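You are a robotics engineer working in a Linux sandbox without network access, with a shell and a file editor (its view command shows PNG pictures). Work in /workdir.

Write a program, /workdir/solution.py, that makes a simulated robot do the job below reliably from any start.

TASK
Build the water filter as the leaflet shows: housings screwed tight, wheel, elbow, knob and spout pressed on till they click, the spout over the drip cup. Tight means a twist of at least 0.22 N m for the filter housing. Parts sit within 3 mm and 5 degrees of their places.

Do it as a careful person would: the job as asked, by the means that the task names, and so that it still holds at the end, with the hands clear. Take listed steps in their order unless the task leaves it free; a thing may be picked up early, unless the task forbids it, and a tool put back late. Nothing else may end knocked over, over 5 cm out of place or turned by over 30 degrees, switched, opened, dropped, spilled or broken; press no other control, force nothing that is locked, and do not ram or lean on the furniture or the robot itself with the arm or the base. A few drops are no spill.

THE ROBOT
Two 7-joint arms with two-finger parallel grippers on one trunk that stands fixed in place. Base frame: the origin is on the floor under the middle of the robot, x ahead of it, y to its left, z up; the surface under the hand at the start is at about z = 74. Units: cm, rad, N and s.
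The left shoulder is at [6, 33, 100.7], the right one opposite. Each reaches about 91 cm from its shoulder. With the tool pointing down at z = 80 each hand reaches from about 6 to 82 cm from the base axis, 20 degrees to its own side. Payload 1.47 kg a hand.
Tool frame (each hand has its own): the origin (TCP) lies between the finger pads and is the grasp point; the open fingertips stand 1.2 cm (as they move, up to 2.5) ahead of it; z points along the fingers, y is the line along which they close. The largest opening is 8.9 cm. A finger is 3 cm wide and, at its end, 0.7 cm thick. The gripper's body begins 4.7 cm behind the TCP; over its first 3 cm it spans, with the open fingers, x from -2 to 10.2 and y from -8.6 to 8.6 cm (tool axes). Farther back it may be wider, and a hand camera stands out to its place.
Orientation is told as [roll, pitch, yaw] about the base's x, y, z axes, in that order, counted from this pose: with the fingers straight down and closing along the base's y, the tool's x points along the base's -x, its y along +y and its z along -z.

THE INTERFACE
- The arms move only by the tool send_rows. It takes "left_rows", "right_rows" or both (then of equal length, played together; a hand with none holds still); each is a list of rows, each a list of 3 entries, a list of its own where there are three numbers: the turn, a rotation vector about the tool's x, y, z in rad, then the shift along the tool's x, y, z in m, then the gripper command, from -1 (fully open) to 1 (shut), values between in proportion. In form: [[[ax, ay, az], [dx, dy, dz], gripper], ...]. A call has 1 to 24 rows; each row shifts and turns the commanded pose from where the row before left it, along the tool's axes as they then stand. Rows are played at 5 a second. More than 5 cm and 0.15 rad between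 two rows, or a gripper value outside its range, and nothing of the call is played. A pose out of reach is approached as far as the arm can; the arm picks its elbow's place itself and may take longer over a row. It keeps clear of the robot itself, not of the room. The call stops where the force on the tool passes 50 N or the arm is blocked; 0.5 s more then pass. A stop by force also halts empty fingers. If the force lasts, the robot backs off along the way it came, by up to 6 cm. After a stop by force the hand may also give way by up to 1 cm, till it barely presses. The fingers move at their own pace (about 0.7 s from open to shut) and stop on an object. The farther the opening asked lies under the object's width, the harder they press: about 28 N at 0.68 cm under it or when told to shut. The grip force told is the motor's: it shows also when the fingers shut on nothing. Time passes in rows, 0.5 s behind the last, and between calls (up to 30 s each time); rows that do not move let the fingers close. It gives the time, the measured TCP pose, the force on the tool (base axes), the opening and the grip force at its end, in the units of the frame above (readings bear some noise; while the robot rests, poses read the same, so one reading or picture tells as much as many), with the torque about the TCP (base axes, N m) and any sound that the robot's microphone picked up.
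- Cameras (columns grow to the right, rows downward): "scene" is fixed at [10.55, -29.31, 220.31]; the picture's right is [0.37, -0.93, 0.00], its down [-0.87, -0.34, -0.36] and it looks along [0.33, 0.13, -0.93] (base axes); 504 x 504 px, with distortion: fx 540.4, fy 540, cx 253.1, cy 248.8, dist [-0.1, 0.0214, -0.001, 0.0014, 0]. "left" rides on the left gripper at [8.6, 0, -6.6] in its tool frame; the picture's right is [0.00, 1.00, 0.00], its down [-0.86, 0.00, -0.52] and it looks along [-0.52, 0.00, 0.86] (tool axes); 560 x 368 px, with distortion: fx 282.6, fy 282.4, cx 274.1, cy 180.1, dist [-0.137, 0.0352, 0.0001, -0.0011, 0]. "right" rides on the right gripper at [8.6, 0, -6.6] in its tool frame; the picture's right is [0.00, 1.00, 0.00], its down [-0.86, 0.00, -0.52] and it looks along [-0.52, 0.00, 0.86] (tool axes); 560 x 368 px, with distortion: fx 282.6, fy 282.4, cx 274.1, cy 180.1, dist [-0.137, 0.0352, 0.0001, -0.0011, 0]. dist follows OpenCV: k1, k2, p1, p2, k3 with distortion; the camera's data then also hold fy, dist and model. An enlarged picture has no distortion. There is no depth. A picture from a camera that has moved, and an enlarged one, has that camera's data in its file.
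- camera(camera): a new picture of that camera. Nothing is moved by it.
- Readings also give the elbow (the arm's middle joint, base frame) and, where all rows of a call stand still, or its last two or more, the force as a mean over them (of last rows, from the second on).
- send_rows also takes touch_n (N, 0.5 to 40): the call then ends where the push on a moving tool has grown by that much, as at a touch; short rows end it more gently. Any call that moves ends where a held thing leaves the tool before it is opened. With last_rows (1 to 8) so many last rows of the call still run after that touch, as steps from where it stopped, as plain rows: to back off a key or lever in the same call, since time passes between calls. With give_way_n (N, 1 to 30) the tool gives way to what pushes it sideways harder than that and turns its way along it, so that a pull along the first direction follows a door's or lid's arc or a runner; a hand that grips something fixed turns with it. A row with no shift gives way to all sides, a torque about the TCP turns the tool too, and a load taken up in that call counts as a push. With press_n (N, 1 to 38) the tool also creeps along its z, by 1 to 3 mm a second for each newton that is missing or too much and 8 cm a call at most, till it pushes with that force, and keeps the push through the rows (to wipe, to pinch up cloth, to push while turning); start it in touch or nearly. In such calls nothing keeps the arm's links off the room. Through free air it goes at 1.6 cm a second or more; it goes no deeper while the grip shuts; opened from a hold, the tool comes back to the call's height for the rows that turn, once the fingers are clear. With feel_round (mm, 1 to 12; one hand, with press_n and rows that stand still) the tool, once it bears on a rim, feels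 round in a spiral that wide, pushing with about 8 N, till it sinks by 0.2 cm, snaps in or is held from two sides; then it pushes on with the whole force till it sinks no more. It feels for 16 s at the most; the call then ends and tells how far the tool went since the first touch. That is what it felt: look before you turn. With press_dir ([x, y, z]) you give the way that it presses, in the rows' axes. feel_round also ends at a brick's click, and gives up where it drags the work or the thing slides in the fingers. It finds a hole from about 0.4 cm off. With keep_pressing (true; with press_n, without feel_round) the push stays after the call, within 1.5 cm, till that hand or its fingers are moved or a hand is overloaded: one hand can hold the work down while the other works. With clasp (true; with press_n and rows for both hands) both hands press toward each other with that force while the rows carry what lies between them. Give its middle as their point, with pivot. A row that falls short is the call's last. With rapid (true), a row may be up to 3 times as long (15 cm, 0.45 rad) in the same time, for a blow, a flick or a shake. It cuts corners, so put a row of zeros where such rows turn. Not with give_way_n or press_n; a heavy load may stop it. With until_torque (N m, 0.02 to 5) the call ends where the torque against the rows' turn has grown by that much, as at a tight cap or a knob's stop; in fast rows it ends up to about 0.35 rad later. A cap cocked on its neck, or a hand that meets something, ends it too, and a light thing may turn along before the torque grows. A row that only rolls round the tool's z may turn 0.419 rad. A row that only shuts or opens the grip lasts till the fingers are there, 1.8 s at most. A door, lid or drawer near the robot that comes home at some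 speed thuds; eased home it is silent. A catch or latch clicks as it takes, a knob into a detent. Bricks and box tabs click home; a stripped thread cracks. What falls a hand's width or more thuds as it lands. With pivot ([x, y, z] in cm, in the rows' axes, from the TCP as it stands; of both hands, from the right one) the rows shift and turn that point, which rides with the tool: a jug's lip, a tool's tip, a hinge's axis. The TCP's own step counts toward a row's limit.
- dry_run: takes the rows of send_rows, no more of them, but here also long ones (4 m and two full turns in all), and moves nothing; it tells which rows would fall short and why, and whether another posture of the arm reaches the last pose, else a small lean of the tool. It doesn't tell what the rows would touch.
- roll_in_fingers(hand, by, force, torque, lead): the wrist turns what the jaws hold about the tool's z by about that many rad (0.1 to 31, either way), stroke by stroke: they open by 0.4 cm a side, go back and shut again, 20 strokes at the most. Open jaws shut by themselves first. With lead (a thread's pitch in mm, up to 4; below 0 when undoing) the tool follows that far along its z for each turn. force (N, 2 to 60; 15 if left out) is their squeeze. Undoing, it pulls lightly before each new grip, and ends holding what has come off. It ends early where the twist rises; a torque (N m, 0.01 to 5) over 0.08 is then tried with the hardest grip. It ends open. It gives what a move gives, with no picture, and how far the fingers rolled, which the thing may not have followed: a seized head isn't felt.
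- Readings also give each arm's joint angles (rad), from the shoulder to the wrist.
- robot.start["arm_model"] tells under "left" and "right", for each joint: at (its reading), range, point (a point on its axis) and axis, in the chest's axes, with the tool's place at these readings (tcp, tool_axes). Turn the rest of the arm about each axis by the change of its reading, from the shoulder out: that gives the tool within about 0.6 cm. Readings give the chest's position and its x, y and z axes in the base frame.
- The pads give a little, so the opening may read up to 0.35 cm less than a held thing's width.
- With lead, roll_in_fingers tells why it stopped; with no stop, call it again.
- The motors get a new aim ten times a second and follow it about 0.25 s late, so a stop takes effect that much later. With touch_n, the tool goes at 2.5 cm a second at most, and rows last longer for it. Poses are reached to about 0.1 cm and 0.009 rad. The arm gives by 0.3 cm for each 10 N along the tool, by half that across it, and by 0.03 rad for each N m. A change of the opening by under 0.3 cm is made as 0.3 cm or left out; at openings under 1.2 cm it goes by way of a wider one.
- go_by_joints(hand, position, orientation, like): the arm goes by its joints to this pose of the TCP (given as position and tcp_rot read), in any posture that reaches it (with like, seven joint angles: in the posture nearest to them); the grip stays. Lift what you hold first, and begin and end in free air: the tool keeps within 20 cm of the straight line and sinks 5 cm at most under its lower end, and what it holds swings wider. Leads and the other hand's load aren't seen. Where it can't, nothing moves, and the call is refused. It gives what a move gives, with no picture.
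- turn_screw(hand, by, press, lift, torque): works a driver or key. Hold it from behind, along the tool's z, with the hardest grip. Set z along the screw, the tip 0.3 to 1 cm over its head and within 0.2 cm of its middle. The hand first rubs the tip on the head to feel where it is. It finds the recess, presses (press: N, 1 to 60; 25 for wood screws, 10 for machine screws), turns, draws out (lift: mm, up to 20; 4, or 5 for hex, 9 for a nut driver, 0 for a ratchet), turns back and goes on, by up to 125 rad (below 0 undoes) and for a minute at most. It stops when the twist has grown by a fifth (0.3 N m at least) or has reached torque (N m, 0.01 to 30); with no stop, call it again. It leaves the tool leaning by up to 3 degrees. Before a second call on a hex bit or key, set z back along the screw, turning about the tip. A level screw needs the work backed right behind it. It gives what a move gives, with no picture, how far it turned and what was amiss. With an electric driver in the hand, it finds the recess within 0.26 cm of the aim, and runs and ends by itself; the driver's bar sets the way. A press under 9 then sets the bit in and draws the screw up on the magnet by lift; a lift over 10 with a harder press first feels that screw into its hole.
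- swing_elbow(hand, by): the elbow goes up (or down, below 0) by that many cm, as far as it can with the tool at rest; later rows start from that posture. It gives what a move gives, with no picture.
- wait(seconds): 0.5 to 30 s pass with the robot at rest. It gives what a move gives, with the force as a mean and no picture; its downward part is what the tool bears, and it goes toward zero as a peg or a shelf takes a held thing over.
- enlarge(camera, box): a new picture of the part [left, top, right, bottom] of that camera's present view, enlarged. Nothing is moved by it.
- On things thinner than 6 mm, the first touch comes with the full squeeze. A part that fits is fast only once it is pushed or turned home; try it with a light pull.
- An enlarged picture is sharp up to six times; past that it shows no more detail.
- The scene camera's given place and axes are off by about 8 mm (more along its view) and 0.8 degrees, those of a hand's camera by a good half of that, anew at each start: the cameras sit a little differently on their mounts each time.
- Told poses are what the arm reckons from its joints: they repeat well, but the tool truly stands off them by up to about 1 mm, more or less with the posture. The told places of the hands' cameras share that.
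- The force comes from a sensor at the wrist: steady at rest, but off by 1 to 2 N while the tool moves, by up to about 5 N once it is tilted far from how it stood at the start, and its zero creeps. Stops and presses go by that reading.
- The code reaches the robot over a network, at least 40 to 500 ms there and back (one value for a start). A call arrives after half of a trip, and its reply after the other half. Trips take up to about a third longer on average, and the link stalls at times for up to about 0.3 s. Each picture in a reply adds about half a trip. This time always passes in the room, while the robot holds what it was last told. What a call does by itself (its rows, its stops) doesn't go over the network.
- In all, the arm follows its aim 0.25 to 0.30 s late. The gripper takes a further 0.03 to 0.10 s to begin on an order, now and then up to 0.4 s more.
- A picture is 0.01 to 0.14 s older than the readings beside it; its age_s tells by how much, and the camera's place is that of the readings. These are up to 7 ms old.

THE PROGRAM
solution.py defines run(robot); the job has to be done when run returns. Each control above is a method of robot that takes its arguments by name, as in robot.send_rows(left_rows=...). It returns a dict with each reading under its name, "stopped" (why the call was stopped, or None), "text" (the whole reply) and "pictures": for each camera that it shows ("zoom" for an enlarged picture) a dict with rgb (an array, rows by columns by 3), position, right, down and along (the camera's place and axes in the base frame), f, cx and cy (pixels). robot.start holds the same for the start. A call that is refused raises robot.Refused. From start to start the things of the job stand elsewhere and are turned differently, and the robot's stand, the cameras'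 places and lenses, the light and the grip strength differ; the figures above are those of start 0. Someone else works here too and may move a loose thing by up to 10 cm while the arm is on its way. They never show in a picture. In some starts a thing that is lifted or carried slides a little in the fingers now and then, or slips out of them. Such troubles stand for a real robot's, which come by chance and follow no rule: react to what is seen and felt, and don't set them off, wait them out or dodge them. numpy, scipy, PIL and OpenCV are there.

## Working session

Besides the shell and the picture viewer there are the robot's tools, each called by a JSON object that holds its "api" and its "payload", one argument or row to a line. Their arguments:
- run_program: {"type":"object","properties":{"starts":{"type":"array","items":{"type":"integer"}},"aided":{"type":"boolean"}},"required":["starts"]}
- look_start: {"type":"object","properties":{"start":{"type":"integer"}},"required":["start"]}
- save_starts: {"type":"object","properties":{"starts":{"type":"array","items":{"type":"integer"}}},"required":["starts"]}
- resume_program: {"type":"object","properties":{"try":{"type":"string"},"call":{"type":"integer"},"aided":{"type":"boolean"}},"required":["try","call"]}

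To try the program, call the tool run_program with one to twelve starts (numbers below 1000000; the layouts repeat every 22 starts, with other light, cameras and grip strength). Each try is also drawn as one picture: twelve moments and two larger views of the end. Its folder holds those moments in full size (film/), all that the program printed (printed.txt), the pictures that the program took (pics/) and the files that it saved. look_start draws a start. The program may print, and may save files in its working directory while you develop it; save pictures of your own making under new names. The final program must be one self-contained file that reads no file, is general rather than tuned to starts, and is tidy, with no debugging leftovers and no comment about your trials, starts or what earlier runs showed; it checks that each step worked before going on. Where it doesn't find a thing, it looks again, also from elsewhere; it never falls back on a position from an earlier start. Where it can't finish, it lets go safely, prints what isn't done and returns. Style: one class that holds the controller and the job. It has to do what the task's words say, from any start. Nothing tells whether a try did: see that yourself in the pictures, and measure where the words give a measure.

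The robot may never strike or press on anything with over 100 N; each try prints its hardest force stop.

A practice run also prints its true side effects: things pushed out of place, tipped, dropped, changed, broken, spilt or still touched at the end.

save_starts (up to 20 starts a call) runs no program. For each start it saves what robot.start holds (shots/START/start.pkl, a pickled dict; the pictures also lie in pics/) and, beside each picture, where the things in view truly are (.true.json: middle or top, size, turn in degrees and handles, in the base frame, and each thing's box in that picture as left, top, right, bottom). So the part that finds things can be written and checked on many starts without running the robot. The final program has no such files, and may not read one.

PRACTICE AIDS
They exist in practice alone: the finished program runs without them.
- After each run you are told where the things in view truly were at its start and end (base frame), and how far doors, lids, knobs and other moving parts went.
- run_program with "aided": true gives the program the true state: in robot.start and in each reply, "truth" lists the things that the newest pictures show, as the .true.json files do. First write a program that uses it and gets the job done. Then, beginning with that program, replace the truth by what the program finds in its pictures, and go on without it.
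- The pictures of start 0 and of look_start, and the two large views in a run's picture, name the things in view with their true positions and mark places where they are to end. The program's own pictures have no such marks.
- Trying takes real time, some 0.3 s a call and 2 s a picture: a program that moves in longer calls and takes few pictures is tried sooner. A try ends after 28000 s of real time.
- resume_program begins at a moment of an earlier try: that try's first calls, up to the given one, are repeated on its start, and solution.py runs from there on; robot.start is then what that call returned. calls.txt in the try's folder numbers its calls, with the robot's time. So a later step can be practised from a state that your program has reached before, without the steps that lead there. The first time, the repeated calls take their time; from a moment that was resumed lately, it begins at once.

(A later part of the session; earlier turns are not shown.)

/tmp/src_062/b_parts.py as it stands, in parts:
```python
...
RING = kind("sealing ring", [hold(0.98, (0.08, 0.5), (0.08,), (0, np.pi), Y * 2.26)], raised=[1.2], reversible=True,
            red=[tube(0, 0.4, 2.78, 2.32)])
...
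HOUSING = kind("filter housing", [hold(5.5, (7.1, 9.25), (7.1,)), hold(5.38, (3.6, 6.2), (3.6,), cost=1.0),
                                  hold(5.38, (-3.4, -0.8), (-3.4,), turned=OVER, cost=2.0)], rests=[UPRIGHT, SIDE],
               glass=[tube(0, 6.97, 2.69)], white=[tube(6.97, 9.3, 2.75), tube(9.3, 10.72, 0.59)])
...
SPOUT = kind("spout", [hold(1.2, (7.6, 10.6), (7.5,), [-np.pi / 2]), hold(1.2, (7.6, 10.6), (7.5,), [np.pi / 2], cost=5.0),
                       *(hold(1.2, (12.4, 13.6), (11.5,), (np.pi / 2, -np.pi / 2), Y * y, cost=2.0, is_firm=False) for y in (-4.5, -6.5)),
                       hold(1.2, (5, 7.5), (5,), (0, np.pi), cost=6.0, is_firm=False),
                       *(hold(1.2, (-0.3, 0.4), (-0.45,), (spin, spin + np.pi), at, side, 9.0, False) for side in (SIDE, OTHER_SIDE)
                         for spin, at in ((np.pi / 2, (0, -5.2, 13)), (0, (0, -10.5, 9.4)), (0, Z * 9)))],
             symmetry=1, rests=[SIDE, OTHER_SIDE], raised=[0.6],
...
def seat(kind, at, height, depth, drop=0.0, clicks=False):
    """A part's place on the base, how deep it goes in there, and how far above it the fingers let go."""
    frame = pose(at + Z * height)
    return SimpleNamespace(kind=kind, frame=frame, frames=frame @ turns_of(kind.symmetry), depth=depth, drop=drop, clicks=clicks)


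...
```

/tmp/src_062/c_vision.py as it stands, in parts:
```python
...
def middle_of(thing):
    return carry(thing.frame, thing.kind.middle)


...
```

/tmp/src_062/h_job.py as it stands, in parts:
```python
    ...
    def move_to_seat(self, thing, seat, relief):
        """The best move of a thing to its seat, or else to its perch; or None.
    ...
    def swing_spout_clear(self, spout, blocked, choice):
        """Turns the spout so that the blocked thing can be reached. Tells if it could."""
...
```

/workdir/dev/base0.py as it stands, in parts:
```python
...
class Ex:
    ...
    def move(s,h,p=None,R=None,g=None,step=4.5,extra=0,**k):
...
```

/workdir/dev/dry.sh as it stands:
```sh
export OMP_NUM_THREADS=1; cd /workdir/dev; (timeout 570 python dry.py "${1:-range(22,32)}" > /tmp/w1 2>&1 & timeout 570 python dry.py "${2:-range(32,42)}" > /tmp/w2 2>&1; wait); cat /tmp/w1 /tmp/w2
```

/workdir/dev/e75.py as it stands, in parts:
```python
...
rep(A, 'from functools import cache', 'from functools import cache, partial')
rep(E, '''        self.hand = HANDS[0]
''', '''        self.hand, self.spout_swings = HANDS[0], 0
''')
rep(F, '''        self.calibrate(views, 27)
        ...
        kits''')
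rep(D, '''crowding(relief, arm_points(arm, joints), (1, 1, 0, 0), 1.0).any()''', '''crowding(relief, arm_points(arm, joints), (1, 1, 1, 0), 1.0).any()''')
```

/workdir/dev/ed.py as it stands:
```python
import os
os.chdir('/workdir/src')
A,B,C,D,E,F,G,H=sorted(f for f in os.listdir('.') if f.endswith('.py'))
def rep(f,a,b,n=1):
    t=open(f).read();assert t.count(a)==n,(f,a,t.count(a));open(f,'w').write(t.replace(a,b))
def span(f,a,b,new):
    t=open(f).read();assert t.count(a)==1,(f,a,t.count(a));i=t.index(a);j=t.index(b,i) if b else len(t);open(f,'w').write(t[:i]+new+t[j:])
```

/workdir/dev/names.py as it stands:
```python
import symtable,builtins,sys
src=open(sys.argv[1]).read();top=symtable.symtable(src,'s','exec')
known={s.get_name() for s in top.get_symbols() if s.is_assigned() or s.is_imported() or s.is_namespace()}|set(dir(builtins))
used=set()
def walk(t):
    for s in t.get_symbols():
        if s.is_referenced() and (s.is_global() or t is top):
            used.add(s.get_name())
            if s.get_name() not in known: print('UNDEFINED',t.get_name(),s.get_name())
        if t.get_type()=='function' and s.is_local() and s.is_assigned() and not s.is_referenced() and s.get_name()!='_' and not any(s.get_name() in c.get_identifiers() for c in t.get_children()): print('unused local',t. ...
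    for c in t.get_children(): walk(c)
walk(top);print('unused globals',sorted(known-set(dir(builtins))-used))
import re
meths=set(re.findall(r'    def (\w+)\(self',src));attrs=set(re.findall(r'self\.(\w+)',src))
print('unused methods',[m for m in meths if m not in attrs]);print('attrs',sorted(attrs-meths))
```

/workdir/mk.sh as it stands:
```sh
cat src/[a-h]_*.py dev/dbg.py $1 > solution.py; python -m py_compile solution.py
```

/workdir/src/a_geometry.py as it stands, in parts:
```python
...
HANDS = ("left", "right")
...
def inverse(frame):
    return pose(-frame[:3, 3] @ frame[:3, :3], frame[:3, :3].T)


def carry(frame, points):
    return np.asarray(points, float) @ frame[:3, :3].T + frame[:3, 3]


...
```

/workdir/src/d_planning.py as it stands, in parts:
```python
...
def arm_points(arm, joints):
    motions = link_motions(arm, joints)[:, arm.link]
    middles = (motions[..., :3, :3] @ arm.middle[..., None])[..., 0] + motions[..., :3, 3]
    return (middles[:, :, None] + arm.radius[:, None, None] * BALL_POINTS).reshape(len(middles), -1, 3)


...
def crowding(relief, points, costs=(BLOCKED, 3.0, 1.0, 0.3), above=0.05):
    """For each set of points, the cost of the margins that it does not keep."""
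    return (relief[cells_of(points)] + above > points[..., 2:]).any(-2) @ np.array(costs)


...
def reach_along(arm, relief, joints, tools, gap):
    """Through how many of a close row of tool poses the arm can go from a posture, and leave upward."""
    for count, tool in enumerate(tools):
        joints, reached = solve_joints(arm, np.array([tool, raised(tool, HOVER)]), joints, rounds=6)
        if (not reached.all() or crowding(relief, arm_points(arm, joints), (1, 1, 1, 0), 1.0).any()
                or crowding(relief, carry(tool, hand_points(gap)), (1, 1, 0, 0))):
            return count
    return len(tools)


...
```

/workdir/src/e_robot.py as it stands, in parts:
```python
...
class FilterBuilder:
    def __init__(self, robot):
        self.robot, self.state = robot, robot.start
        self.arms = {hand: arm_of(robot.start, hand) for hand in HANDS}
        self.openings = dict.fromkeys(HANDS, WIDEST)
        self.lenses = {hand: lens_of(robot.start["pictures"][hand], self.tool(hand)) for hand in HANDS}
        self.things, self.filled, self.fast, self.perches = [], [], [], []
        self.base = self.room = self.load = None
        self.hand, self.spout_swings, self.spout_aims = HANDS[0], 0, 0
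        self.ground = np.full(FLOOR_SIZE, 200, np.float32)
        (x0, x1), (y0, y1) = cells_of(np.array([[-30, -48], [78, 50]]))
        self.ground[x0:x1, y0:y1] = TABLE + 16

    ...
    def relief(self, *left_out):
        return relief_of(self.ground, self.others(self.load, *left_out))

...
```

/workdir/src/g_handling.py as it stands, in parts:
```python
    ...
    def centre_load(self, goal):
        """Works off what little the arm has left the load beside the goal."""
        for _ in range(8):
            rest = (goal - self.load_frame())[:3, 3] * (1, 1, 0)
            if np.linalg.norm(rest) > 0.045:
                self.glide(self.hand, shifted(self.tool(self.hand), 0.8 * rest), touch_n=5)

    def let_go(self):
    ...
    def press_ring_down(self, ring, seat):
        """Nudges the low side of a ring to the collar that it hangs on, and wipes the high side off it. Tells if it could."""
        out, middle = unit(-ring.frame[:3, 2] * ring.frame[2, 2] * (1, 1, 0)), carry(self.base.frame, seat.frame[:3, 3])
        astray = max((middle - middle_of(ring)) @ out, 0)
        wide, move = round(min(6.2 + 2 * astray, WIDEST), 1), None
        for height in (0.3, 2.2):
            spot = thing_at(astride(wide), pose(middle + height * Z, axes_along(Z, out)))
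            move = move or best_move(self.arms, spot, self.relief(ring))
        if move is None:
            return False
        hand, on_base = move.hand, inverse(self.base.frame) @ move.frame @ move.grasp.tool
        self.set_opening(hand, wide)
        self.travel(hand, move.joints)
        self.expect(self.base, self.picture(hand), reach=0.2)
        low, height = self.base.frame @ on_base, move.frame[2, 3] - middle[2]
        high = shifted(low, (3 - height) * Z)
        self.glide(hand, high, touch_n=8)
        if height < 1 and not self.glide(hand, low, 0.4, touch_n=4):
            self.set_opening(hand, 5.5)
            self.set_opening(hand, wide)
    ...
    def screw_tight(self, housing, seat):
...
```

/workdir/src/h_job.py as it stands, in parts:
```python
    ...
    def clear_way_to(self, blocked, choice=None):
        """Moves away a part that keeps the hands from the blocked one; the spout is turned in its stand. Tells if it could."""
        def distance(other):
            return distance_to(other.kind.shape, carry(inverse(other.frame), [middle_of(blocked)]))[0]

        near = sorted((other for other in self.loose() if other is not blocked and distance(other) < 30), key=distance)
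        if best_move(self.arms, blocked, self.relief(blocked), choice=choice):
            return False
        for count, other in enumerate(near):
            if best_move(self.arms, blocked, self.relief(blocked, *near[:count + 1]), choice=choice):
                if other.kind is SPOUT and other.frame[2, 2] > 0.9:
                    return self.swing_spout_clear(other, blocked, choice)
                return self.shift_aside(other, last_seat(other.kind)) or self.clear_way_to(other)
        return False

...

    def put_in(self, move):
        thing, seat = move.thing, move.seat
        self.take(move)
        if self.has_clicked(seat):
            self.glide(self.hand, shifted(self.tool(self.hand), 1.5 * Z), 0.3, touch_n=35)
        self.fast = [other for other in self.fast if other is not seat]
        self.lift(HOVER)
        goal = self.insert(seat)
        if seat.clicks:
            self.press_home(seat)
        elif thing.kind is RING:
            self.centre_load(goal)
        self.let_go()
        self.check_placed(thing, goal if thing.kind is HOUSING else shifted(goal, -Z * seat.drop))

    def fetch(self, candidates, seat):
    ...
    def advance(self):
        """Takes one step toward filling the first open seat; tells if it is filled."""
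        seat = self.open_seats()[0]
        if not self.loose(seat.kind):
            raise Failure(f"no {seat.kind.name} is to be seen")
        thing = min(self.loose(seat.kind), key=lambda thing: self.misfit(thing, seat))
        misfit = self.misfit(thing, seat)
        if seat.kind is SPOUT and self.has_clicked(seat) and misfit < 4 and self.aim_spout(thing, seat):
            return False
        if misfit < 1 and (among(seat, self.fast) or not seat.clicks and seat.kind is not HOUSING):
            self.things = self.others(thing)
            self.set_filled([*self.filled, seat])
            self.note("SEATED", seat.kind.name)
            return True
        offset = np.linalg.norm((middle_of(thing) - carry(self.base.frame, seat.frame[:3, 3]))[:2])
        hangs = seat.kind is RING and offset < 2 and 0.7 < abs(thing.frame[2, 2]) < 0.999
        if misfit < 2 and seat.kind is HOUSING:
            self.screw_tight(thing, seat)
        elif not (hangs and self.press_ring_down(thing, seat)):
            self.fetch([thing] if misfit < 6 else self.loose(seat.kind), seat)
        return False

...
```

```bash
cd /workdir/dev; cat > e78.py <<'E'
from ed import *
rep(D,"crowding(relief, arm_points(arm, joints), (1, 1, 1, 0), 1.0).any()","crowding(relief, arm_points(arm, joints), (1, 1, 0, 0), 1.0).any()")
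rep(H,"""                if other.kind is SPOUT and other.frame[2, 2] > 0.9:
                    return self.swing_spout_clear(other, blocked, choice)
""","""                if other.kind is SPOUT and other.frame[2, 2] > 0.9 and self.swing_spout_clear(other, blocked, choice):
                    return True
""")
rep(H,"""        offset = np.linalg.norm((middle_of(thing) - carry(self.base.frame, seat.frame[:3, 3]))[:2])
        hangs = seat.kind is RING and offset < 2 and 0.7 < abs(thing.frame[2, 2]) < 0.999
        if misfit < 2 and seat.kind is HOUSING:
            self.screw_tight(thing, seat)
        elif not (hangs and self.press_ring_down(thing, seat)):
""","""        if misfit < 2 and seat.kind is HOUSING:
            self.screw_tight(thing, seat)
        elif not (seat.kind is RING and self.hangs(thing, seat) and self.press_ring_down(thing, seat)):
""")
rep(H,"""    def put_in(self, move):
""","""    def hangs(self, ring, seat):
        \"\"\"Whether a ring hangs on its collar so that it is better pressed down than taken up anew.\"\"\"
        offset = np.linalg.norm((middle_of(ring) - carry(self.base.frame, seat.frame[:3, 3]))[:2])
        if offset > 2 or not 0.7 < abs(ring.frame[2, 2]) < 0.999:
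            return False
        return offset < 1.1 and self.ring_wipes < 2 or not self.move_to_seat(ring, seat, self.relief(ring))

    def put_in(self, move):
""")
rep(H,"""            self.centre_load(goal)
        self.let_go()
""","""            self.centre_load(goal)
            self.ring_wipes = 0
        self.let_go()
""")
rep(G,"""        hand, on_base = move.hand, inverse(self.base.frame) @ move.frame @ move.grasp.tool
""","""        self.ring_wipes += 1
        hand, on_base = move.hand, inverse(self.base.frame) @ move.frame @ move.grasp.tool
""")
rep(E,"""        self.hand, self.spout_swings, self.spout_aims = HANDS[0], 0, 0
""","""        self.hand = HANDS[0]
        self.ring_wipes = self.spout_swings = self.spout_aims = 0
""")
E
python e78.py; cd ..; grep -c ROUTE runs/06[012]_*/out.txt | grep -v ":0"; grep -B3 -A2 ROUTE runs/062_start104/out.txt | cut -c1-140 | head -60
```

```text
runs/062_start104/out.txt:7
runs/062_start105/out.txt:2
runs/062_start106/out.txt:1
runs/062_start107/out.txt:2
runs/062_start110/out.txt:2
runs/062_start111/out.txt:1
runs/062_start112/out.txt:1
runs/062_start113/out.txt:3
runs/062_start114/out.txt:5
runs/062_start115/out.txt:2
    ROUTE left 919
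1 go_b l  p [ 45.11  25.82 123.46] F [0.1 0.3 0.3] M [-0.05  0.03  0.01] g 8.88 0.0 
2 go_b l  p [ 30.94  35.48 125.72] F [0.  0.1 0.6] M [-0.02  0.01  0.  ] g 8.88 0.1 
3 go_b l  p [ 31.01  35.5  101.67] F [0.3 0.2 0. ] M [-0.03  0.05  0.  ] g 8.88 0.1 
    ROUTE right 4042
4 go_b r  p [ 45.96 -23.62 106.06] F [-0.1  0.  -0.5] M [ 0.01 -0.02  0.  ] g 8.88 0.0 
5 pic 0 right
--
    refit spout collar [-0.11  0.05  0.  ] 0.86
    refit sealing ring [ 0.02 -0.03  0.  ] 0.82
121 send l  p [ 31.06  35.46 101.64] F [ 0.8 -0.1  0.8] M [0.01 0.12 0.01] g 8.88 0.0 
    ROUTE right 564
122 go_b r  p [ 62.44 -33.53  99.48] F [-1.2  0.2 -0.2] M [ 0.   -0.16 -0.08] g 5.04 0.1 
123 go_b r  p [ 31.03 -35.53 101.67] F [-0.2 -0.1 -0.6] M [0.04 0.   0.  ] g 5.04 0.0 
--
    refit spout collar [0.03 0.01 0.  ] 0.82
    refit sealing ring [-0.01  0.01 -0.04] 0.81
157 send l  p [ 31.02  35.45 101.63] F [0.5 0.3 0.5] M [-0.04  0.08  0.  ] g 8.88 0.1 
    ROUTE right 563
158 go_b r  p [ 62.31 -33.59  99.39] F [-1.1  0.4  0. ] M [-0.03 -0.13 -0.09] g 5.04 0.0 
159 go_b r  p [ 30.99 -35.53 101.64] F [ 0.   0.  -0.2] M [0.01 0.01 0.  ] g 5.04 0.1 
--
    refit spout collar [-0.06 -0.01  0.  ] 0.86
    refit sealing ring [ 0.03 -0.   -0.06] 0.82
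193 send l  p [ 31.    35.5  101.65] F [0.4 0.3 0.6] M [-0.03  0.07  0.01] g 8.84 0.0 
    ROUTE right 589
194 go_b r  p [ 62.4  -33.48  99.72] F [-1.2  0.7  0.2] M [-0.08 -0.12 -0.1 ] g 5.04 0.2 
195 go_b r  p [ 31.05 -35.52 101.65] F [ 0.1  0.2 -0.2] M [-0.01  0.02  0.  ] g 5.04 0.1 
--
    refit spout collar [-0.01 -0.02  0.  ] 0.86
    refit sealing ring [-0.01 -0.   -0.03] 0.82
229 send l  p [ 30.98  35.5  101.63] F [ 0.8 -0.3  0.5] M [0.04 0.12 0.  ] g 8.84 0.1 
    ROUTE right 563
230 go_b r  p [ 62.42 -33.54  99.55] F [-1.6  0.2  0. ] M [-0.01 -0.19 -0.11] g 5.04 0.1 
231 go_b r  p [ 31.03 -35.5  101.66] F [-0.2  0.  -0.2] M [ 0.02 -0.02  0.  ] g 5.04 0.1 
--
    refit sealing ring [ 0.02  0.01 -0.03] 0.85
    TAKE sealing ring left cost 2.2 lean 2 w 0.98 [65.92  8.96 78.35]
265 send l  p [ 30.96  35.54 101.65] F [ 0.1 -0.5  0.5] M [0.08 0.02 0.  ] g 2.6 0.0 
    ROUTE right 614
266 go_b r  p [ 62.34 -33.6   99.44] F [-1.6  0.1  0.4] M [-0.02 -0.18 -0.1 ] g 5.04 0.1 
267 go_b r  p [ 31.02 -35.46 101.64] F [ 0.  -0.1  0. ] M [0.04 0.   0.  ] g 5.04 0.0 
```

```bash
cd /workdir; sh mk.sh dev/x0.py; sh dev/dry.sh | cut -c1-260
```

```text
22 22s [8, 21] barL3/45>(39,4,t0) cartL2/45 housL3/60 housR4/60 housL7/33 elboR11/15 elboL3/30 gridR2/30>(44,0,t0) spouR7/15
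23 32s [11, 21] barR2/15>(46,2,t0) ringL0/0>(38,18,t0) housL3/60 housL7/30 elboR3/0>(46,-1,t90) elboR10/15 elboL3/15 wheeR6/15 WEAKspouR2/0TURN60 spouR2/15
24 56s [12, 21] barL2/30>(45,2,t0) housL3/60 housL5/15>(37,-12,t90) housL3/60 WEAKspouR2/0TURN60 ROUGHelboR8/30>(41,-1,t90) elboR10/15 elboL2/15 gridR1/15>(44,-0,t0) spouR2/15
25 26s [12, 21] barR1/15>(45,4,t0) elboR10/15 elboL2/15 gridR2/15>(44,-0,t0) WEAKspouR2/0TURN-68 spouR1/15
26 38s [11, 21] barL2/30>(54,3,t0) housL3/60 housL3/60 WEAKspouR2/0TURN60 elboR9/0>(46,-1,t90) elboR10/15 elboL2/15 wheeR9/30 spouR2/15
27 39s [24, 21] housR3/45 housL6/33 spouR1/15TURN-30 elboR15/15 elboR2/15 spouR1/15TURN68 gridR2/15>(45,10,t0) spouR1/15
28 39s [12, 21] barL1/15>(39,-13,t0) housL2/60 housL8/33>(50,2,t90) housR2/60 WEAKspouR2/0TURN60 ROUGHelboR9/0>(46,1,t90) elboL11/60 elboL3/15 cupR12/30 gridR1/15>(44,0,t0) spouR2/15
29 27s [11, 21] barL2/30>(44,-1,t0) ringL0/0>(52,11,t0) cartL2/45 capR4/45 housL3/60 housL9/30 WEAKspouR2/15TURN68 elboR11/45 elboL2/15 spouR1/15
30 26s [24, 21] housL3/45 elboR10/0 elboL2/15 WEAKspouR2/15TURN68 WEAKspouR3/15TURN15 cupR11/45 spouR9/15
31 30s [12, 21] housL7/33>(39,3,t90) housL3/60 elboR10/15 elboL2/15 spouR6/15
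32 35s [24, 21] WEAKspouR2/0TURN22 capR4/60 housL3/60 housL6/30 elboR9/0 elboL5/0 WEAKspouR3/0TURN-98 spouR10/15
33 23s [24, 21] housL3/45 housL3/45 housL6/30>(43,-5,t90) housL3/60 elboL9/0 elboR2/15 WEAKspouR2/0TURN68 spouR2/15
34 43s [23, 21] WEAKspouR2/0TURN60 capR5/60 housR2/60 housL6/30 elboR3/15>(46,10,t90) elboL9/0 elboR8/0 spouR2/15
35 40s [12, 21] barL2/15>(52,-0,t0) housL3/45 housL7/30 elboR14/15>(45,6,t90) elboR10/15 elboL2/15 WEAKspouR3/15TURN68 spouR6/15
36 43s [12, 21] barL2/15>(44,-0,t0) knobL2/15>(52,0,t0) capR4/45 housR3/60 housL7/33 elboR4/15>(46,2,t90) elboR10/15 elboL2/15 spouR7/15
37 44s [12, 21] elboR11/30>(43,-1,t90) cartL3/45 elboR10/15 elboL2/15 WEAKspouR2/0TURN60 spouR2/15
38 44s [12, 21] barR1/0>(44,-1,t0) housL2/60 housL3/60 housL6/15 elboR3/0>(46,2,t90) elboR10/15 elboL2/15 WEAKspouR3/0TURN-75 WEAKspouR12/30TURN-53 collR17/45 gridR3/30>(44,-0,t0) spouR2/15
39 48s [11, 21] housL9/30 housL6/15>(48,4,t90) housL2/60 elboR10/15 elboL3/15 WEAKspouR2/15TURN68 WEAKspouR3/15TURN15 ROUGHwheeR10/15>(44,1,t0) WEAKspouR5/45TURN-23 spouR3/15
40 22s [9, 21] cartL3/45 capR9/60 housR3/60 housL3/60 housL9/15 ROUGHelboR5/0>(42,-1,t90) elboR10/15 elboL3/30 WEAKspouR2/0TURN60 spouR2/15
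41 56s [12, 21] barL1/15>(46,-6,t0) capR3/45 housL6/47>(48,7,t90) housL3/60 WEAKspouR2/15TURN68 elboR6/15>(46,2,t90) elboR10/15 elboL2/15 WEAKspouR2/15TURN-68 WEAKspouR2/15TURN68 gridR1/15>(44,0,t0) spouR3/15
```

```bash
cd /workdir; mkdir -p /tmp/ck_062; mv ck/* /tmp/ck_062/; rm -rf /tmp/src_063; cp -r src /tmp/src_063; sh mk.sh dev/x0.py; python dev/names.py solution.py | grep UNDEF
```

```text
(no output)
```

{"api": "run_program", "payload": {
  "starts": [116,117,118,119,120,121,122,123,124,125],
  "aided": true
}}

```text
start 116: the program ran to its end; ended at 1610 s after 703 calls; force stops 0; side effects: none; picture: runs/063_start116/film.png
truly, at the start (base frame, cm): water filter base middle [61.4, -3.5, 76.4], turned -90.0 degrees; sealing ring middle [55.3, 36.2, 75.4], turned 62.0 degrees; sediment cartridge middle [74.0, 20.5, 77.5], turned -141.0 degrees; cartridge cap middle [46.9, -18.7, 75.1], turned -56.0 degrees; sealing ring middle [51.8, 29.6, 75.4], turned 62.0 degrees; carbon cartridge middle [63.0, 31.4, 77.5], turned -158.0 degrees; cartridge cap middle [42.5, -27.4, 75.1], turned 124.0 degrees; sealing ring middle [48.2, 23.0, 75.4], turned 62.0 degrees; mineral cartridge middle [38.0, 35.5, 77.5], turned 40.0 degrees; cartridge cap middle [51.5, -26.8, 75.1], turned -110.0 degrees; top bar middle [73.9, 3.8, 75.4], turned -99.0 degrees; spout collar middle [74.9, -18.0, 75.0], turned 73.0 degrees; drip cup middle [64.1, -35.4, 75.1], turned 90.0 degrees; drip grid middle [79.8, -30.6, 75.3], turned -81.0 degrees; filter housing middle [89.5, 27.2, 76.7], turned -163.0 degrees; filter housing middle [75.3, 31.7, 76.7], turned 36.0 degrees
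truly, at the end (base frame, cm): water filter base middle [61.3, -3.5, 76.4], turned -90.0 degrees; sealing ring middle [65.2, 7.4, 77.0], turned 60.0 degrees; sediment cartridge middle [65.3, 7.3, 80.3], turned -156.0 degrees; sealing ring middle [65.3, -1.0, 77.0], turned 76.0 degrees; carbon cartridge middle [65.4, -1.0, 80.3], turned -173.0 degrees; cartridge cap middle [65.5, -9.2, 84.1], turned 139.0 degrees; sealing ring middle [65.4, -9.2, 77.0], turned 76.0 degrees; mineral cartridge middle [65.5, -9.2, 80.3], turned 115.0 degrees; cartridge cap middle [65.4, -1.1, 84.1], turned -80.0 degrees; top bar middle [65.4, -1.0, 88.1], turned -90.0 degrees; spout collar middle [66.9, -17.0, 77.8], turned 118.0 degrees; drip cup middle [56.4, -17.1, 75.9], turned -105.0 degrees; drip grid middle [56.4, -17.2, 76.5], turned 85.0 degrees; filter housing middle [65.4, -9.2, 82.7], turned 131.0 degrees; filter housing middle [65.3, 7.4, 82.7], turned 127.0 degrees; filter housing middle [65.4, -0.9, 82.7], turned -150.0 degrees
The water filter is built.

start 117: the program ran to its end; ended at 1430 s after 560 calls; force stops 0; side effects: none; picture: runs/063_start117/film.png
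truly, at the start (base frame, cm): water filter base middle [62.1, -5.0, 76.4], turned -92.0 degrees; sealing ring middle [51.4, 39.5, 75.4], turned 89.0 degrees; sediment cartridge middle [91.3, 37.0, 77.5], turned 66.0 degrees; cartridge cap middle [60.0, -27.7, 75.1], turned 77.0 degrees; sealing ring middle [51.2, 32.0, 75.4], turned 89.0 degrees; carbon cartridge middle [76.3, 29.3, 77.5], turned 89.0 degrees; cartridge cap middle [48.0, -45.2, 75.1], turned 84.0 degrees; sealing ring middle [51.1, 24.5, 75.4], turned 89.0 degrees; mineral cartridge middle [69.2, 33.6, 77.5], turned -155.0 degrees; cartridge cap middle [63.1, -44.2, 75.1], turned -47.0 degrees; top bar middle [74.9, -4.8, 75.4], turned -89.0 degrees; spout collar middle [46.5, -13.6, 75.0], turned -136.0 degrees; drip cup middle [55.6, -35.8, 75.1], turned 84.0 degrees; drip grid middle [39.5, -36.4, 75.3], turned 8.0 degrees; filter housing middle [86.3, 26.1, 76.7], turned -141.0 degrees; filter housing middle [39.9, 8.2, 76.7], turned -134.0 degrees
truly, at the end (base frame, cm): water filter base middle [61.9, -4.9, 76.4], turned -91.0 degrees; sealing ring middle [65.9, -10.8, 77.0], turned 94.0 degrees; sediment cartridge middle [66.3, 5.8, 80.3], turned -24.0 degrees; cartridge cap middle [66.4, 5.8, 84.1], turned -150.0 degrees; sealing ring middle [66.2, -2.5, 77.0], turned 71.0 degrees; carbon cartridge middle [66.1, -2.5, 80.3], turned 74.0 degrees; sealing ring middle [66.3, 5.9, 77.0], turned 73.0 degrees; mineral cartridge middle [65.9, -10.8, 80.3], turned -97.0 degrees; cartridge cap middle [66.1, -2.5, 84.1], turned 42.0 degrees; top bar middle [66.1, -2.5, 88.1], turned -91.0 degrees; spout collar middle [67.0, -18.6, 77.8], turned -62.0 degrees; drip cup middle [56.7, -18.4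, 75.9], turned 67.0 degrees; drip grid middle [56.7, -18.4, 76.5], turned 37.0 degrees; filter housing middle [65.9, -10.8, 82.7], turned -114.0 degrees; filter housing middle [66.1, -2.5, 82.7], turned 89.0 degrees; filter housing middle [66.3, 5.8, 82.7], turned 57.0 degrees
The water filter is built.

start 118: the program ran to its end; ended at 1476 s after 676 calls; force stops 0; side effects: none; picture: runs/063_start118/film.png
truly, at the start (base frame, cm): water filter base middle [51.7, 0.5, 76.4], turned -1.0 degrees; sealing ring middle [51.0, 37.9, 75.4], turned 102.0 degrees; sediment cartridge middle [87.4, 35.4, 77.5], turned -33.0 degrees; cartridge cap middle [56.7, -38.4, 75.1], turned 8.0 degrees; sealing ring middle [52.6, 30.6, 75.4], turned 102.0 degrees; carbon cartridge middle [64.1, 20.8, 77.5], turned -116.0 degrees; cartridge cap middle [83.2, -33.7, 75.1], turned 87.0 degrees; sealing ring middle [54.3, 23.2, 75.4], turned 102.0 degrees; mineral cartridge middle [61.6, 14.7, 77.5], turned -112.0 degrees; cartridge cap middle [38.3, -41.9, 75.1], turned -94.0 degrees; top bar middle [73.4, -1.3, 75.4], turned -91.0 degrees; spout collar middle [58.6, -15.3, 75.0], turned 12.0 degrees; drip cup middle [91.2, -31.6, 75.1], turned 79.0 degrees; drip grid middle [46.6, -20.8, 75.3], turned -127.0 degrees; filter housing middle [39.4, 24.9, 76.7], turned 141.0 degrees; filter housing middle [63.1, 35.0, 76.7], turned -111.0 degrees
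truly, at the end (base frame, cm): water filter base middle [51.6, 0.5, 76.4], turned -1.0 degrees; sealing ring middle [40.8, 4.9, 77.0], turned 54.0 degrees; sediment cartridge middle [41.0, 4.9, 80.3], turned -168.0 degrees; cartridge cap middle [40.9, 4.9, 84.1], turned 82.0 degrees; sealing ring middle [57.5, 4.6, 77.0], turned 88.0 degrees; carbon cartridge middle [49.2, 4.7, 80.3], turned -132.0 degrees; cartridge cap middle [49.2, 4.7, 84.1], turned -97.0 degrees; sealing ring middle [49.2, 4.7, 77.0], turned 55.0 degrees; mineral cartridge middle [57.5, 4.5, 80.3], turned -113.0 degrees; cartridge cap middle [57.5, 4.6, 84.1], turned 9.0 degrees; top bar middle [49.1, 4.8, 88.1], turned 179.0 degrees; spout collar middle [65.4, 5.8, 77.8], turned 11.0 degrees; drip cup middle [91.2, -31.6, 75.1], turned 79.0 degrees; drip grid middle [65.1, -4.6, 76.1], turned -98.0 degrees; filter housing middle [40.9, 4.9, 82.7], turned 25.0 degrees; filter housing middle [57.5, 4.5, 82.7], turned 47.0 degrees
The water filter is built.

start 119: the program ran to its end; ended at 1364 s after 605 calls; force stops 0; side effects: none; picture: runs/063_start119/film.png
truly, at the start (base frame, cm): water filter base middle [60.7, -3.5, 76.4], turned -92.0 degrees; sealing ring middle [56.0, 36.4, 75.4], turned 103.0 degrees; sediment cartridge middle [49.0, 31.8, 77.5], turned 105.0 degrees; cartridge cap middle [80.7, -32.6, 75.1], turned -126.0 degrees; sealing ring middle [57.7, 29.1, 75.4], turned 103.0 degrees; carbon cartridge middle [41.9, 6.4, 77.5], turned 17.0 degrees; cartridge cap middle [55.5, -26.7, 75.1], turned 142.0 degrees; sealing ring middle [59.3, 21.8, 75.4], turned 103.0 degrees; mineral cartridge middle [46.5, 16.0, 77.5], turned -50.0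 degrees; cartridge cap middle [60.7, -35.4, 75.1], turned 100.0 degrees; top bar middle [75.8, -5.2, 75.4], turned -92.0 degrees; spout collar middle [44.3, -3.5, 75.0], turned -20.0 degrees; drip cup middle [33.6, -22.0, 75.1], turned -12.0 degrees; drip grid middle [42.8, -35.8, 75.3], turned 92.0 degrees; filter housing middle [69.8, 24.6, 76.7], turned -133.0 degrees; filter housing middle [74.6, 36.7, 76.7], turned 159.0 degrees
truly, at the end (base frame, cm): water filter base middle [60.6, -3.5, 76.4], turned -92.0 degrees; sealing ring middle [64.7, -1.2, 77.0], turned 102.0 degrees; sediment cartridge middle [65.1, 7.1, 80.3], turned 88.0 degrees; sealing ring middle [64.4, -9.5, 77.0], turned 119.0 degrees; carbon cartridge middle [64.8, -1.2, 80.3], turned 30.0 degrees; sealing ring middle [65.0, 7.1, 77.0], turned 88.0 degrees; mineral cartridge middle [64.5, -9.5, 80.3], turned 52.0 degrees; top bar middle [64.8, -1.2, 88.1], turned -92.0 degrees; spout collar middle [65.6, -17.3, 77.8], turned 128.0 degrees; drip cup middle [55.2, -17.0, 75.9], turned -15.0 degrees; drip grid middle [55.3, -17.0, 76.5], turned -151.0 degrees; filter housing middle [65.1, 7.1, 82.7], turned 65.0 degrees; filter housing middle [64.8, -1.2, 82.7], turned 178.0 degrees; filter housing middle [64.5, -9.5, 82.7], turned 91.0 degrees; month wheel middle [64.8, -1.2, 89.6], turned -111.0 degrees; inlet elbow middle [66.0, 12.5, 78.9], turned -92.0 degrees
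The water filter is built.

start 120: the program ran to its end; ended at 1451 s after 640 calls; force stops 0; side effects: none; picture: runs/063_start120/film.png
truly, at the start (base frame, cm): water filter base middle [49.5, 1.7, 76.4], turned -172.0 degrees; sealing ring middle [60.8, 31.6, 75.4], turned 68.0 degrees; sediment cartridge middle [74.0, 9.3, 77.5], turned 4.0 degrees; cartridge cap middle [66.0, -13.3, 75.1], turned -150.0 degrees; sealing ring middle [58.0, 24.6, 75.4], turned 68.0 degrees; carbon cartridge middle [72.1, 36.3, 77.5], turned 15.0 degrees; cartridge cap middle [84.1, -33.5, 75.1], turned -143.0 degrees; sealing ring middle [55.3, 17.6, 75.4], turned 68.0 degrees; mineral cartridge middle [45.7, 23.0, 77.5], turned -135.0 degrees; cartridge cap middle [90.3, -43.2, 75.1], turned -47.0 degrees; top bar middle [74.7, -6.6, 75.4], turned -77.0 degrees; spout collar middle [53.0, -17.5, 75.0], turned -96.0 degrees; drip cup middle [48.0, -43.1, 75.1], turned 97.0 degrees; drip grid middle [56.3, -36.9, 75.3], turned -166.0 degrees; filter housing middle [43.1, 34.8, 76.7], turned 115.0 degrees; filter housing middle [74.8, 25.1, 76.7], turned 83.0 degrees
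truly, at the end (base frame, cm): water filter base middle [49.5, 1.8, 76.4], turned -173.0 degrees; sealing ring middle [52.4, -2.0, 77.0], turned 35.0 degrees; sediment cartridge middle [60.6, -0.9, 80.3], turned -64.0 degrees; cartridge cap middle [60.7, -0.9, 84.1], turned 129.0 degrees; sealing ring middle [60.7, -0.9, 77.0], turned 58.0 degrees; carbon cartridge middle [52.4, -2.0, 80.3], turned -23.0 degrees; cartridge cap middle [52.4, -2.1, 84.1], turned 10.0 degrees; sealing ring middle [44.3, -3.0, 77.0], turned 28.0 degrees; mineral cartridge middle [44.3, -3.1, 80.3], turned -156.0 degrees; cartridge cap middle [44.3, -3.1, 84.1], turned 171.0 degrees; top bar middle [52.5, -2.0, 88.1], turned -173.0 degrees; spout collar middle [36.7, -5.4, 77.8], turned -44.0 degrees; drip cup middle [35.4, 5.0, 75.9], turned 150.0 degrees; drip grid middle [35.4, 5.0, 76.5], turned -128.0 degrees; filter housing middle [60.7, -0.9, 82.7], turned 123.0 degrees; filter housing middle [52.5, -2.0, 82.7], turned -179.0 degrees
The water filter is built.

start 121: the program ran to its end; ended at 1390 s after 550 calls; force stops 0; side effects: none; picture: runs/063_start121/film.png
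truly, at the start (base frame, cm): water filter base middle [62.6, -8.4, 76.4], turned 97.0 degrees; sealing ring middle [43.1, 30.2, 75.4], turned 107.0 degrees; sediment cartridge middle [75.1, 17.9, 77.5], turned -129.0 degrees; cartridge cap middle [35.5, -16.4, 75.1], turned -32.0 degrees; sealing ring middle [45.2, 23.0, 75.4], turned 107.0 degrees; carbon cartridge middle [40.0, -7.5, 77.5], turned 85.0 degrees; cartridge cap middle [64.3, -34.3, 75.1], turned -21.0 degrees; sealing ring middle [47.4, 15.9, 75.4], turned 107.0 degrees; mineral cartridge middle [61.8, 36.2, 77.5], turned 175.0 degrees; cartridge cap middle [58.0, -46.0, 75.1], turned -35.0 degrees; top bar middle [75.4, -8.5, 75.4], turned -90.0 degrees; spout collar middle [83.7, -44.3, 75.0], turned 168.0 degrees; drip cup middle [55.4, -36.5, 75.1], turned -167.0 degrees; drip grid middle [46.9, -42.1, 75.3], turned -126.0 degrees; filter housing middle [88.3, 29.2, 76.7], turned 145.0 degrees; filter housing middle [65.1, 22.7, 76.7], turned 79.0 degrees
truly, at the end (base frame, cm): water filter base middle [62.6, -8.3, 76.4], turned 96.0 degrees; sealing ring middle [58.8, -11.2, 77.0], turned 114.0 degrees; sediment cartridge middle [59.8, -19.5, 80.3], turned -123.0 degrees; sealing ring middle [57.9, -3.1, 77.0], turned 114.0 degrees; carbon cartridge middle [58.8, -11.3, 80.3], turned 92.0 degrees; cartridge cap middle [59.8, -19.5, 84.1], turned 1.0 degrees; sealing ring middle [59.7, -19.5, 77.0], turned 62.0 degrees; mineral cartridge middle [57.9, -3.0, 80.3], turned 89.0 degrees; cartridge cap middle [57.9, -3.0, 84.1], turned 16.0 degrees; top bar middle [58.8, -11.2, 88.1], turned -84.0 degrees; spout collar middle [55.6, 4.6, 77.8], turned 114.0 degrees; drip cup middle [66.0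, 5.8, 75.9], turned -11.0 degrees; drip grid middle [66.0, 5.8, 76.5], turned 15.0 degrees; filter housing middle [57.9, -3.0, 82.7], turned 72.0 degrees; filter housing middle [59.7, -19.5, 82.7], turned 71.0 degrees; filter housing middle [58.8, -11.3, 82.7], turned 74.0 degrees
The water filter is built.

start 122: the program ran to its end; ended at 1328 s after 600 calls; force stops 0; side effects: none; picture: runs/063_start122/film.png
truly, at the start (base frame, cm): water filter base middle [52.1, -0.1, 76.4], turned 180.0 degrees; sealing ring middle [57.8, 36.0, 75.4], turned 98.0 degrees; sediment cartridge middle [69.1, 26.5, 77.5], turned 81.0 degrees; cartridge cap middle [44.7, -34.3, 75.1], turned -156.0 degrees; sealing ring middle [58.9, 28.5, 75.4], turned 98.0 degrees; carbon cartridge middle [39.0, 16.1, 77.5], turned -72.0 degrees; cartridge cap middle [50.0, -15.4, 75.1], turned -107.0 degrees; sealing ring middle [60.0, 21.1, 75.4], turned 98.0 degrees; mineral cartridge middle [37.0, 38.3, 77.5], turned 70.0 degrees; cartridge cap middle [79.8, -43.1, 75.1], turned -150.0 degrees; top bar middle [73.5, -1.8, 75.4], turned -87.0 degrees; spout collar middle [54.9, -37.0, 75.0], turned 59.0 degrees; drip cup middle [45.5, -24.4, 75.1], turned 169.0 degrees; drip grid middle [69.8, -17.9, 75.3], turned 20.0 degrees; filter housing middle [77.5, 28.6, 76.7], turned 83.0 degrees; filter housing middle [50.8, 12.7, 76.7], turned -1.0 degrees
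truly, at the end (base frame, cm): water filter base middle [52.1, 0.0, 76.4], turned 179.0 degrees; sealing ring middle [46.2, -4.1, 77.0], turned 54.0 degrees; sediment cartridge middle [62.8, -4.3, 80.3], turned 66.0 degrees; sealing ring middle [62.8, -4.2, 77.0], turned 45.0 degrees; carbon cartridge middle [54.5, -4.2, 80.3], turned -87.0 degrees; sealing ring middle [54.6, -4.2, 77.0], turned 89.0 degrees; mineral cartridge middle [46.3, -4.1, 80.3], turned 10.0 degrees; cartridge cap middle [46.3, -4.1, 84.1], turned -165.0 degrees; top bar middle [54.6, -4.2, 88.1], turned 0.0 degrees; spout collar middle [38.5, -5.4, 77.8], turned 28.0 degrees; drip cup middle [38.5, 5.0, 75.9], turned -147.0 degrees; drip grid middle [38.5, 4.9, 76.5], turned 64.0 degrees; filter housing middle [54.5, -4.2, 82.7], turned -174.0 degrees; filter housing middle [62.8, -4.2, 82.7], turned 146.0 degrees; filter housing middle [46.2, -4.1, 82.7], turned -140.0 degrees; month wheel middle [54.6, -4.2, 89.6], turned 35.0 degrees
The water filter is built.

start 123: the program ran to its end; ended at 1231 s after 567 calls; force stops 0; side effects: none; picture: runs/063_start123/film.png
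truly, at the start (base frame, cm): water filter base middle [61.4, -3.5, 76.4], turned -90.0 degrees; sealing ring middle [57.6, 39.8, 75.4], turned 103.0 degrees; sediment cartridge middle [48.7, 36.4, 77.5], turned -159.0 degrees; cartridge cap middle [54.6, -28.1, 75.1], turned -179.0 degrees; sealing ring middle [59.3, 32.5, 75.4], turned 103.0 degrees; carbon cartridge middle [38.2, 30.2, 77.5], turned 177.0 degrees; cartridge cap middle [42.0, -17.5, 75.1], turned -60.0 degrees; sealing ring middle [61.0, 25.2, 75.4], turned 103.0 degrees; mineral cartridge middle [43.4, 7.2, 77.5], turned -68.0 degrees; cartridge cap middle [62.5, -36.6, 75.1], turned 165.0 degrees; top bar middle [73.8, 3.9, 75.4], turned -94.0 degrees; spout collar middle [44.3, -4.2, 75.0], turned -82.0 degrees; drip cup middle [40.6, -28.1, 75.1], turned 14.0 degrees; drip grid middle [46.2, -39.2, 75.3], turned 71.0 degrees; filter housing middle [40.1, 18.2, 76.7], turned -23.0 degrees; filter housing middle [70.1, 22.4, 76.7], turned -85.0 degrees
truly, at the end (base frame, cm): water filter base middle [61.3, -3.5, 76.4], turned -90.0 degrees; sealing ring middle [65.4, -9.3, 77.0], turned -33.0 degrees; sediment cartridge middle [65.3, 7.4, 80.3], turned 171.0 degrees; sealing ring middle [65.3, -0.9, 77.0], turned 74.0 degrees; cartridge cap middle [65.3, 7.3, 84.1], turned -15.0 degrees; sealing ring middle [65.3, 7.4, 77.0], turned 74.0 degrees; top bar middle [65.4, -0.9, 88.1], turned -90.0 degrees; spout collar middle [66.8, -17.0, 77.8], turned 68.0 degrees; drip cup middle [56.5, -17.1, 75.9], turned -90.0 degrees; drip grid middle [56.5, -17.1, 76.5], turned -168.0 degrees; filter housing middle [65.4, -1.0, 82.7], turned -151.0 degrees; filter housing middle [65.3, 7.3, 82.7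], turned 59.0 degrees; filter housing middle [65.4, -9.3, 82.7], turned 134.0 degrees; month wheel middle [65.4, -0.9, 89.6], turned -91.0 degrees; inlet elbow middle [66.1, 12.7, 78.9], turned -89.0 degrees; filter spout middle [62.0, -17.1, 84.0], turned -89.0 degrees
The water filter is built.

start 124: the program ran to its end; ended at 1381 s after 610 calls; force stops 0; side effects: none; picture: runs/063_start124/film.png
truly, at the start (base frame, cm): water filter base middle [61.4, -3.5, 76.4], turned -90.0 degrees; sealing ring middle [59.7, 34.2, 75.4], turned 66.0 degrees; sediment cartridge middle [37.3, -4.3, 77.5], turned -156.0 degrees; cartridge cap middle [62.3, -32.3, 75.1], turned -73.0 degrees; sealing ring middle [56.7, 27.4, 75.4], turned 66.0 degrees; carbon cartridge middle [76.6, 34.3, 77.5], turned -30.0 degrees; cartridge cap middle [78.9, -33.8, 75.1], turned -167.0 degrees; sealing ring middle [53.7, 20.5, 75.4], turned 66.0 degrees; mineral cartridge middle [68.6, 25.0, 77.5], turned 127.0 degrees; cartridge cap middle [54.9, -41.7, 75.1], turned -16.0 degrees; top bar middle [73.4, -5.6, 75.4], turned -92.0 degrees; spout collar middle [55.6, -26.4, 75.0], turned 78.0 degrees; drip cup middle [47.6, -36.0, 75.1], turned -88.0 degrees; drip grid middle [47.5, -25.1, 75.3], turned -123.0 degrees; filter housing middle [87.9, 28.5, 76.7], turned 29.0 degrees; filter housing middle [40.6, 19.1, 76.7], turned 28.0 degrees
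truly, at the end (base frame, cm): water filter base middle [61.3, -3.4, 76.4], turned -90.0 degrees; sealing ring middle [65.4, -0.9, 77.0], turned 67.0 degrees; sediment cartridge middle [65.5, 7.4, 80.3], turned -125.0 degrees; sealing ring middle [65.5, 7.4, 77.0], turned 67.0 degrees; carbon cartridge middle [65.5, -0.9, 80.3], turned -60.0 degrees; sealing ring middle [65.5, -9.2, 77.0], turned 82.0 degrees; mineral cartridge middle [65.5, -9.2, 80.3], turned 157.0 degrees; top bar middle [65.5, -0.9, 88.1], turned 90.0 degrees; spout collar middle [66.8, -17.0, 77.8], turned 34.0 degrees; drip cup middle [56.6, -17.0, 75.9], turned 62.0 degrees; drip grid middle [56.6, -17.0, 76.5], turned -3.0 degrees; filter housing middle [65.5, -9.2, 82.7], turned 151.0 degrees; filter housing middle [65.5, -0.9, 82.7], turned -140.0 degrees; filter housing middle [65.4, 7.4, 82.7], turned 79.0 degrees; month wheel middle [65.5, -0.9, 89.6], turned 107.0 degrees; inlet elbow middle [66.2, 12.8, 78.9], turned -90.0 degrees
The water filter is built.

start 125: the program ran to its end; ended at 1456 s after 582 calls; force stops 0; side effects: none; picture: runs/063_start125/film.png
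truly, at the start (base frame, cm): water filter base middle [61.4, -3.5, 76.4], turned -90.0 degrees; sealing ring middle [54.3, 38.8, 75.4], turned 102.0 degrees; sediment cartridge middle [44.2, 5.2, 77.5], turned 49.0 degrees; cartridge cap middle [38.1, -19.2, 75.1], turned -24.0 degrees; sealing ring middle [55.9, 31.5, 75.4], turned 102.0 degrees; carbon cartridge middle [86.7, 23.0, 77.5], turned -82.0 degrees; cartridge cap middle [45.6, -18.4, 75.1], turned -93.0 degrees; sealing ring middle [57.5, 24.1, 75.4], turned 102.0 degrees; mineral cartridge middle [64.7, 22.1, 77.5], turned -31.0 degrees; cartridge cap middle [52.1, -39.8, 75.1], turned -124.0 degrees; top bar middle [74.0, -12.4, 75.4], turned -82.0 degrees; spout collar middle [84.1, -36.5, 75.0], turned 162.0 degrees; drip cup middle [39.4, -39.0, 75.1], turned -46.0 degrees; drip grid middle [63.5, -33.9, 75.3], turned 125.0 degrees; filter housing middle [73.9, 14.8, 76.7], turned -84.0 degrees; filter housing middle [86.8, 33.4, 76.7], turned 32.0 degrees
truly, at the end (base frame, cm): water filter base middle [61.3, -3.5, 76.4], turned -90.0 degrees; sealing ring middle [65.5, -9.3, 77.0], turned 99.0 degrees; sediment cartridge middle [65.4, 7.3, 80.3], turned 67.0 degrees; sealing ring middle [65.4, 7.3, 77.0], turned 70.0 degrees; carbon cartridge middle [65.4, -1.0, 80.3], turned -156.0 degrees; cartridge cap middle [65.3, 7.3, 84.1], turned -61.0 degrees; sealing ring middle [65.4, -1.0, 77.0], turned 115.0 degrees; mineral cartridge middle [65.4, -9.2, 80.3], turned 45.0 degrees; top bar middle [65.5, -0.9, 88.1], turned -90.0 degrees; spout collar middle [66.9, -17.1, 77.8], turned -138.0 degrees; drip cup middle [56.5, -17.1, 75.9], turned -1.0 degrees; drip grid middle [56.5, -17.1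, 76.5], turned -100.0 degrees; filter housing middle [65.4, 7.3, 82.7], turned 69.0 degrees; filter housing middle [65.4, -1.0, 82.7], turned -142.0 degrees; filter housing middle [65.4, -9.3, 82.7], turned -172.0 degrees; month wheel middle [65.5, -0.9, 89.6], turned -143.0 degrees
The water filter is built.
```

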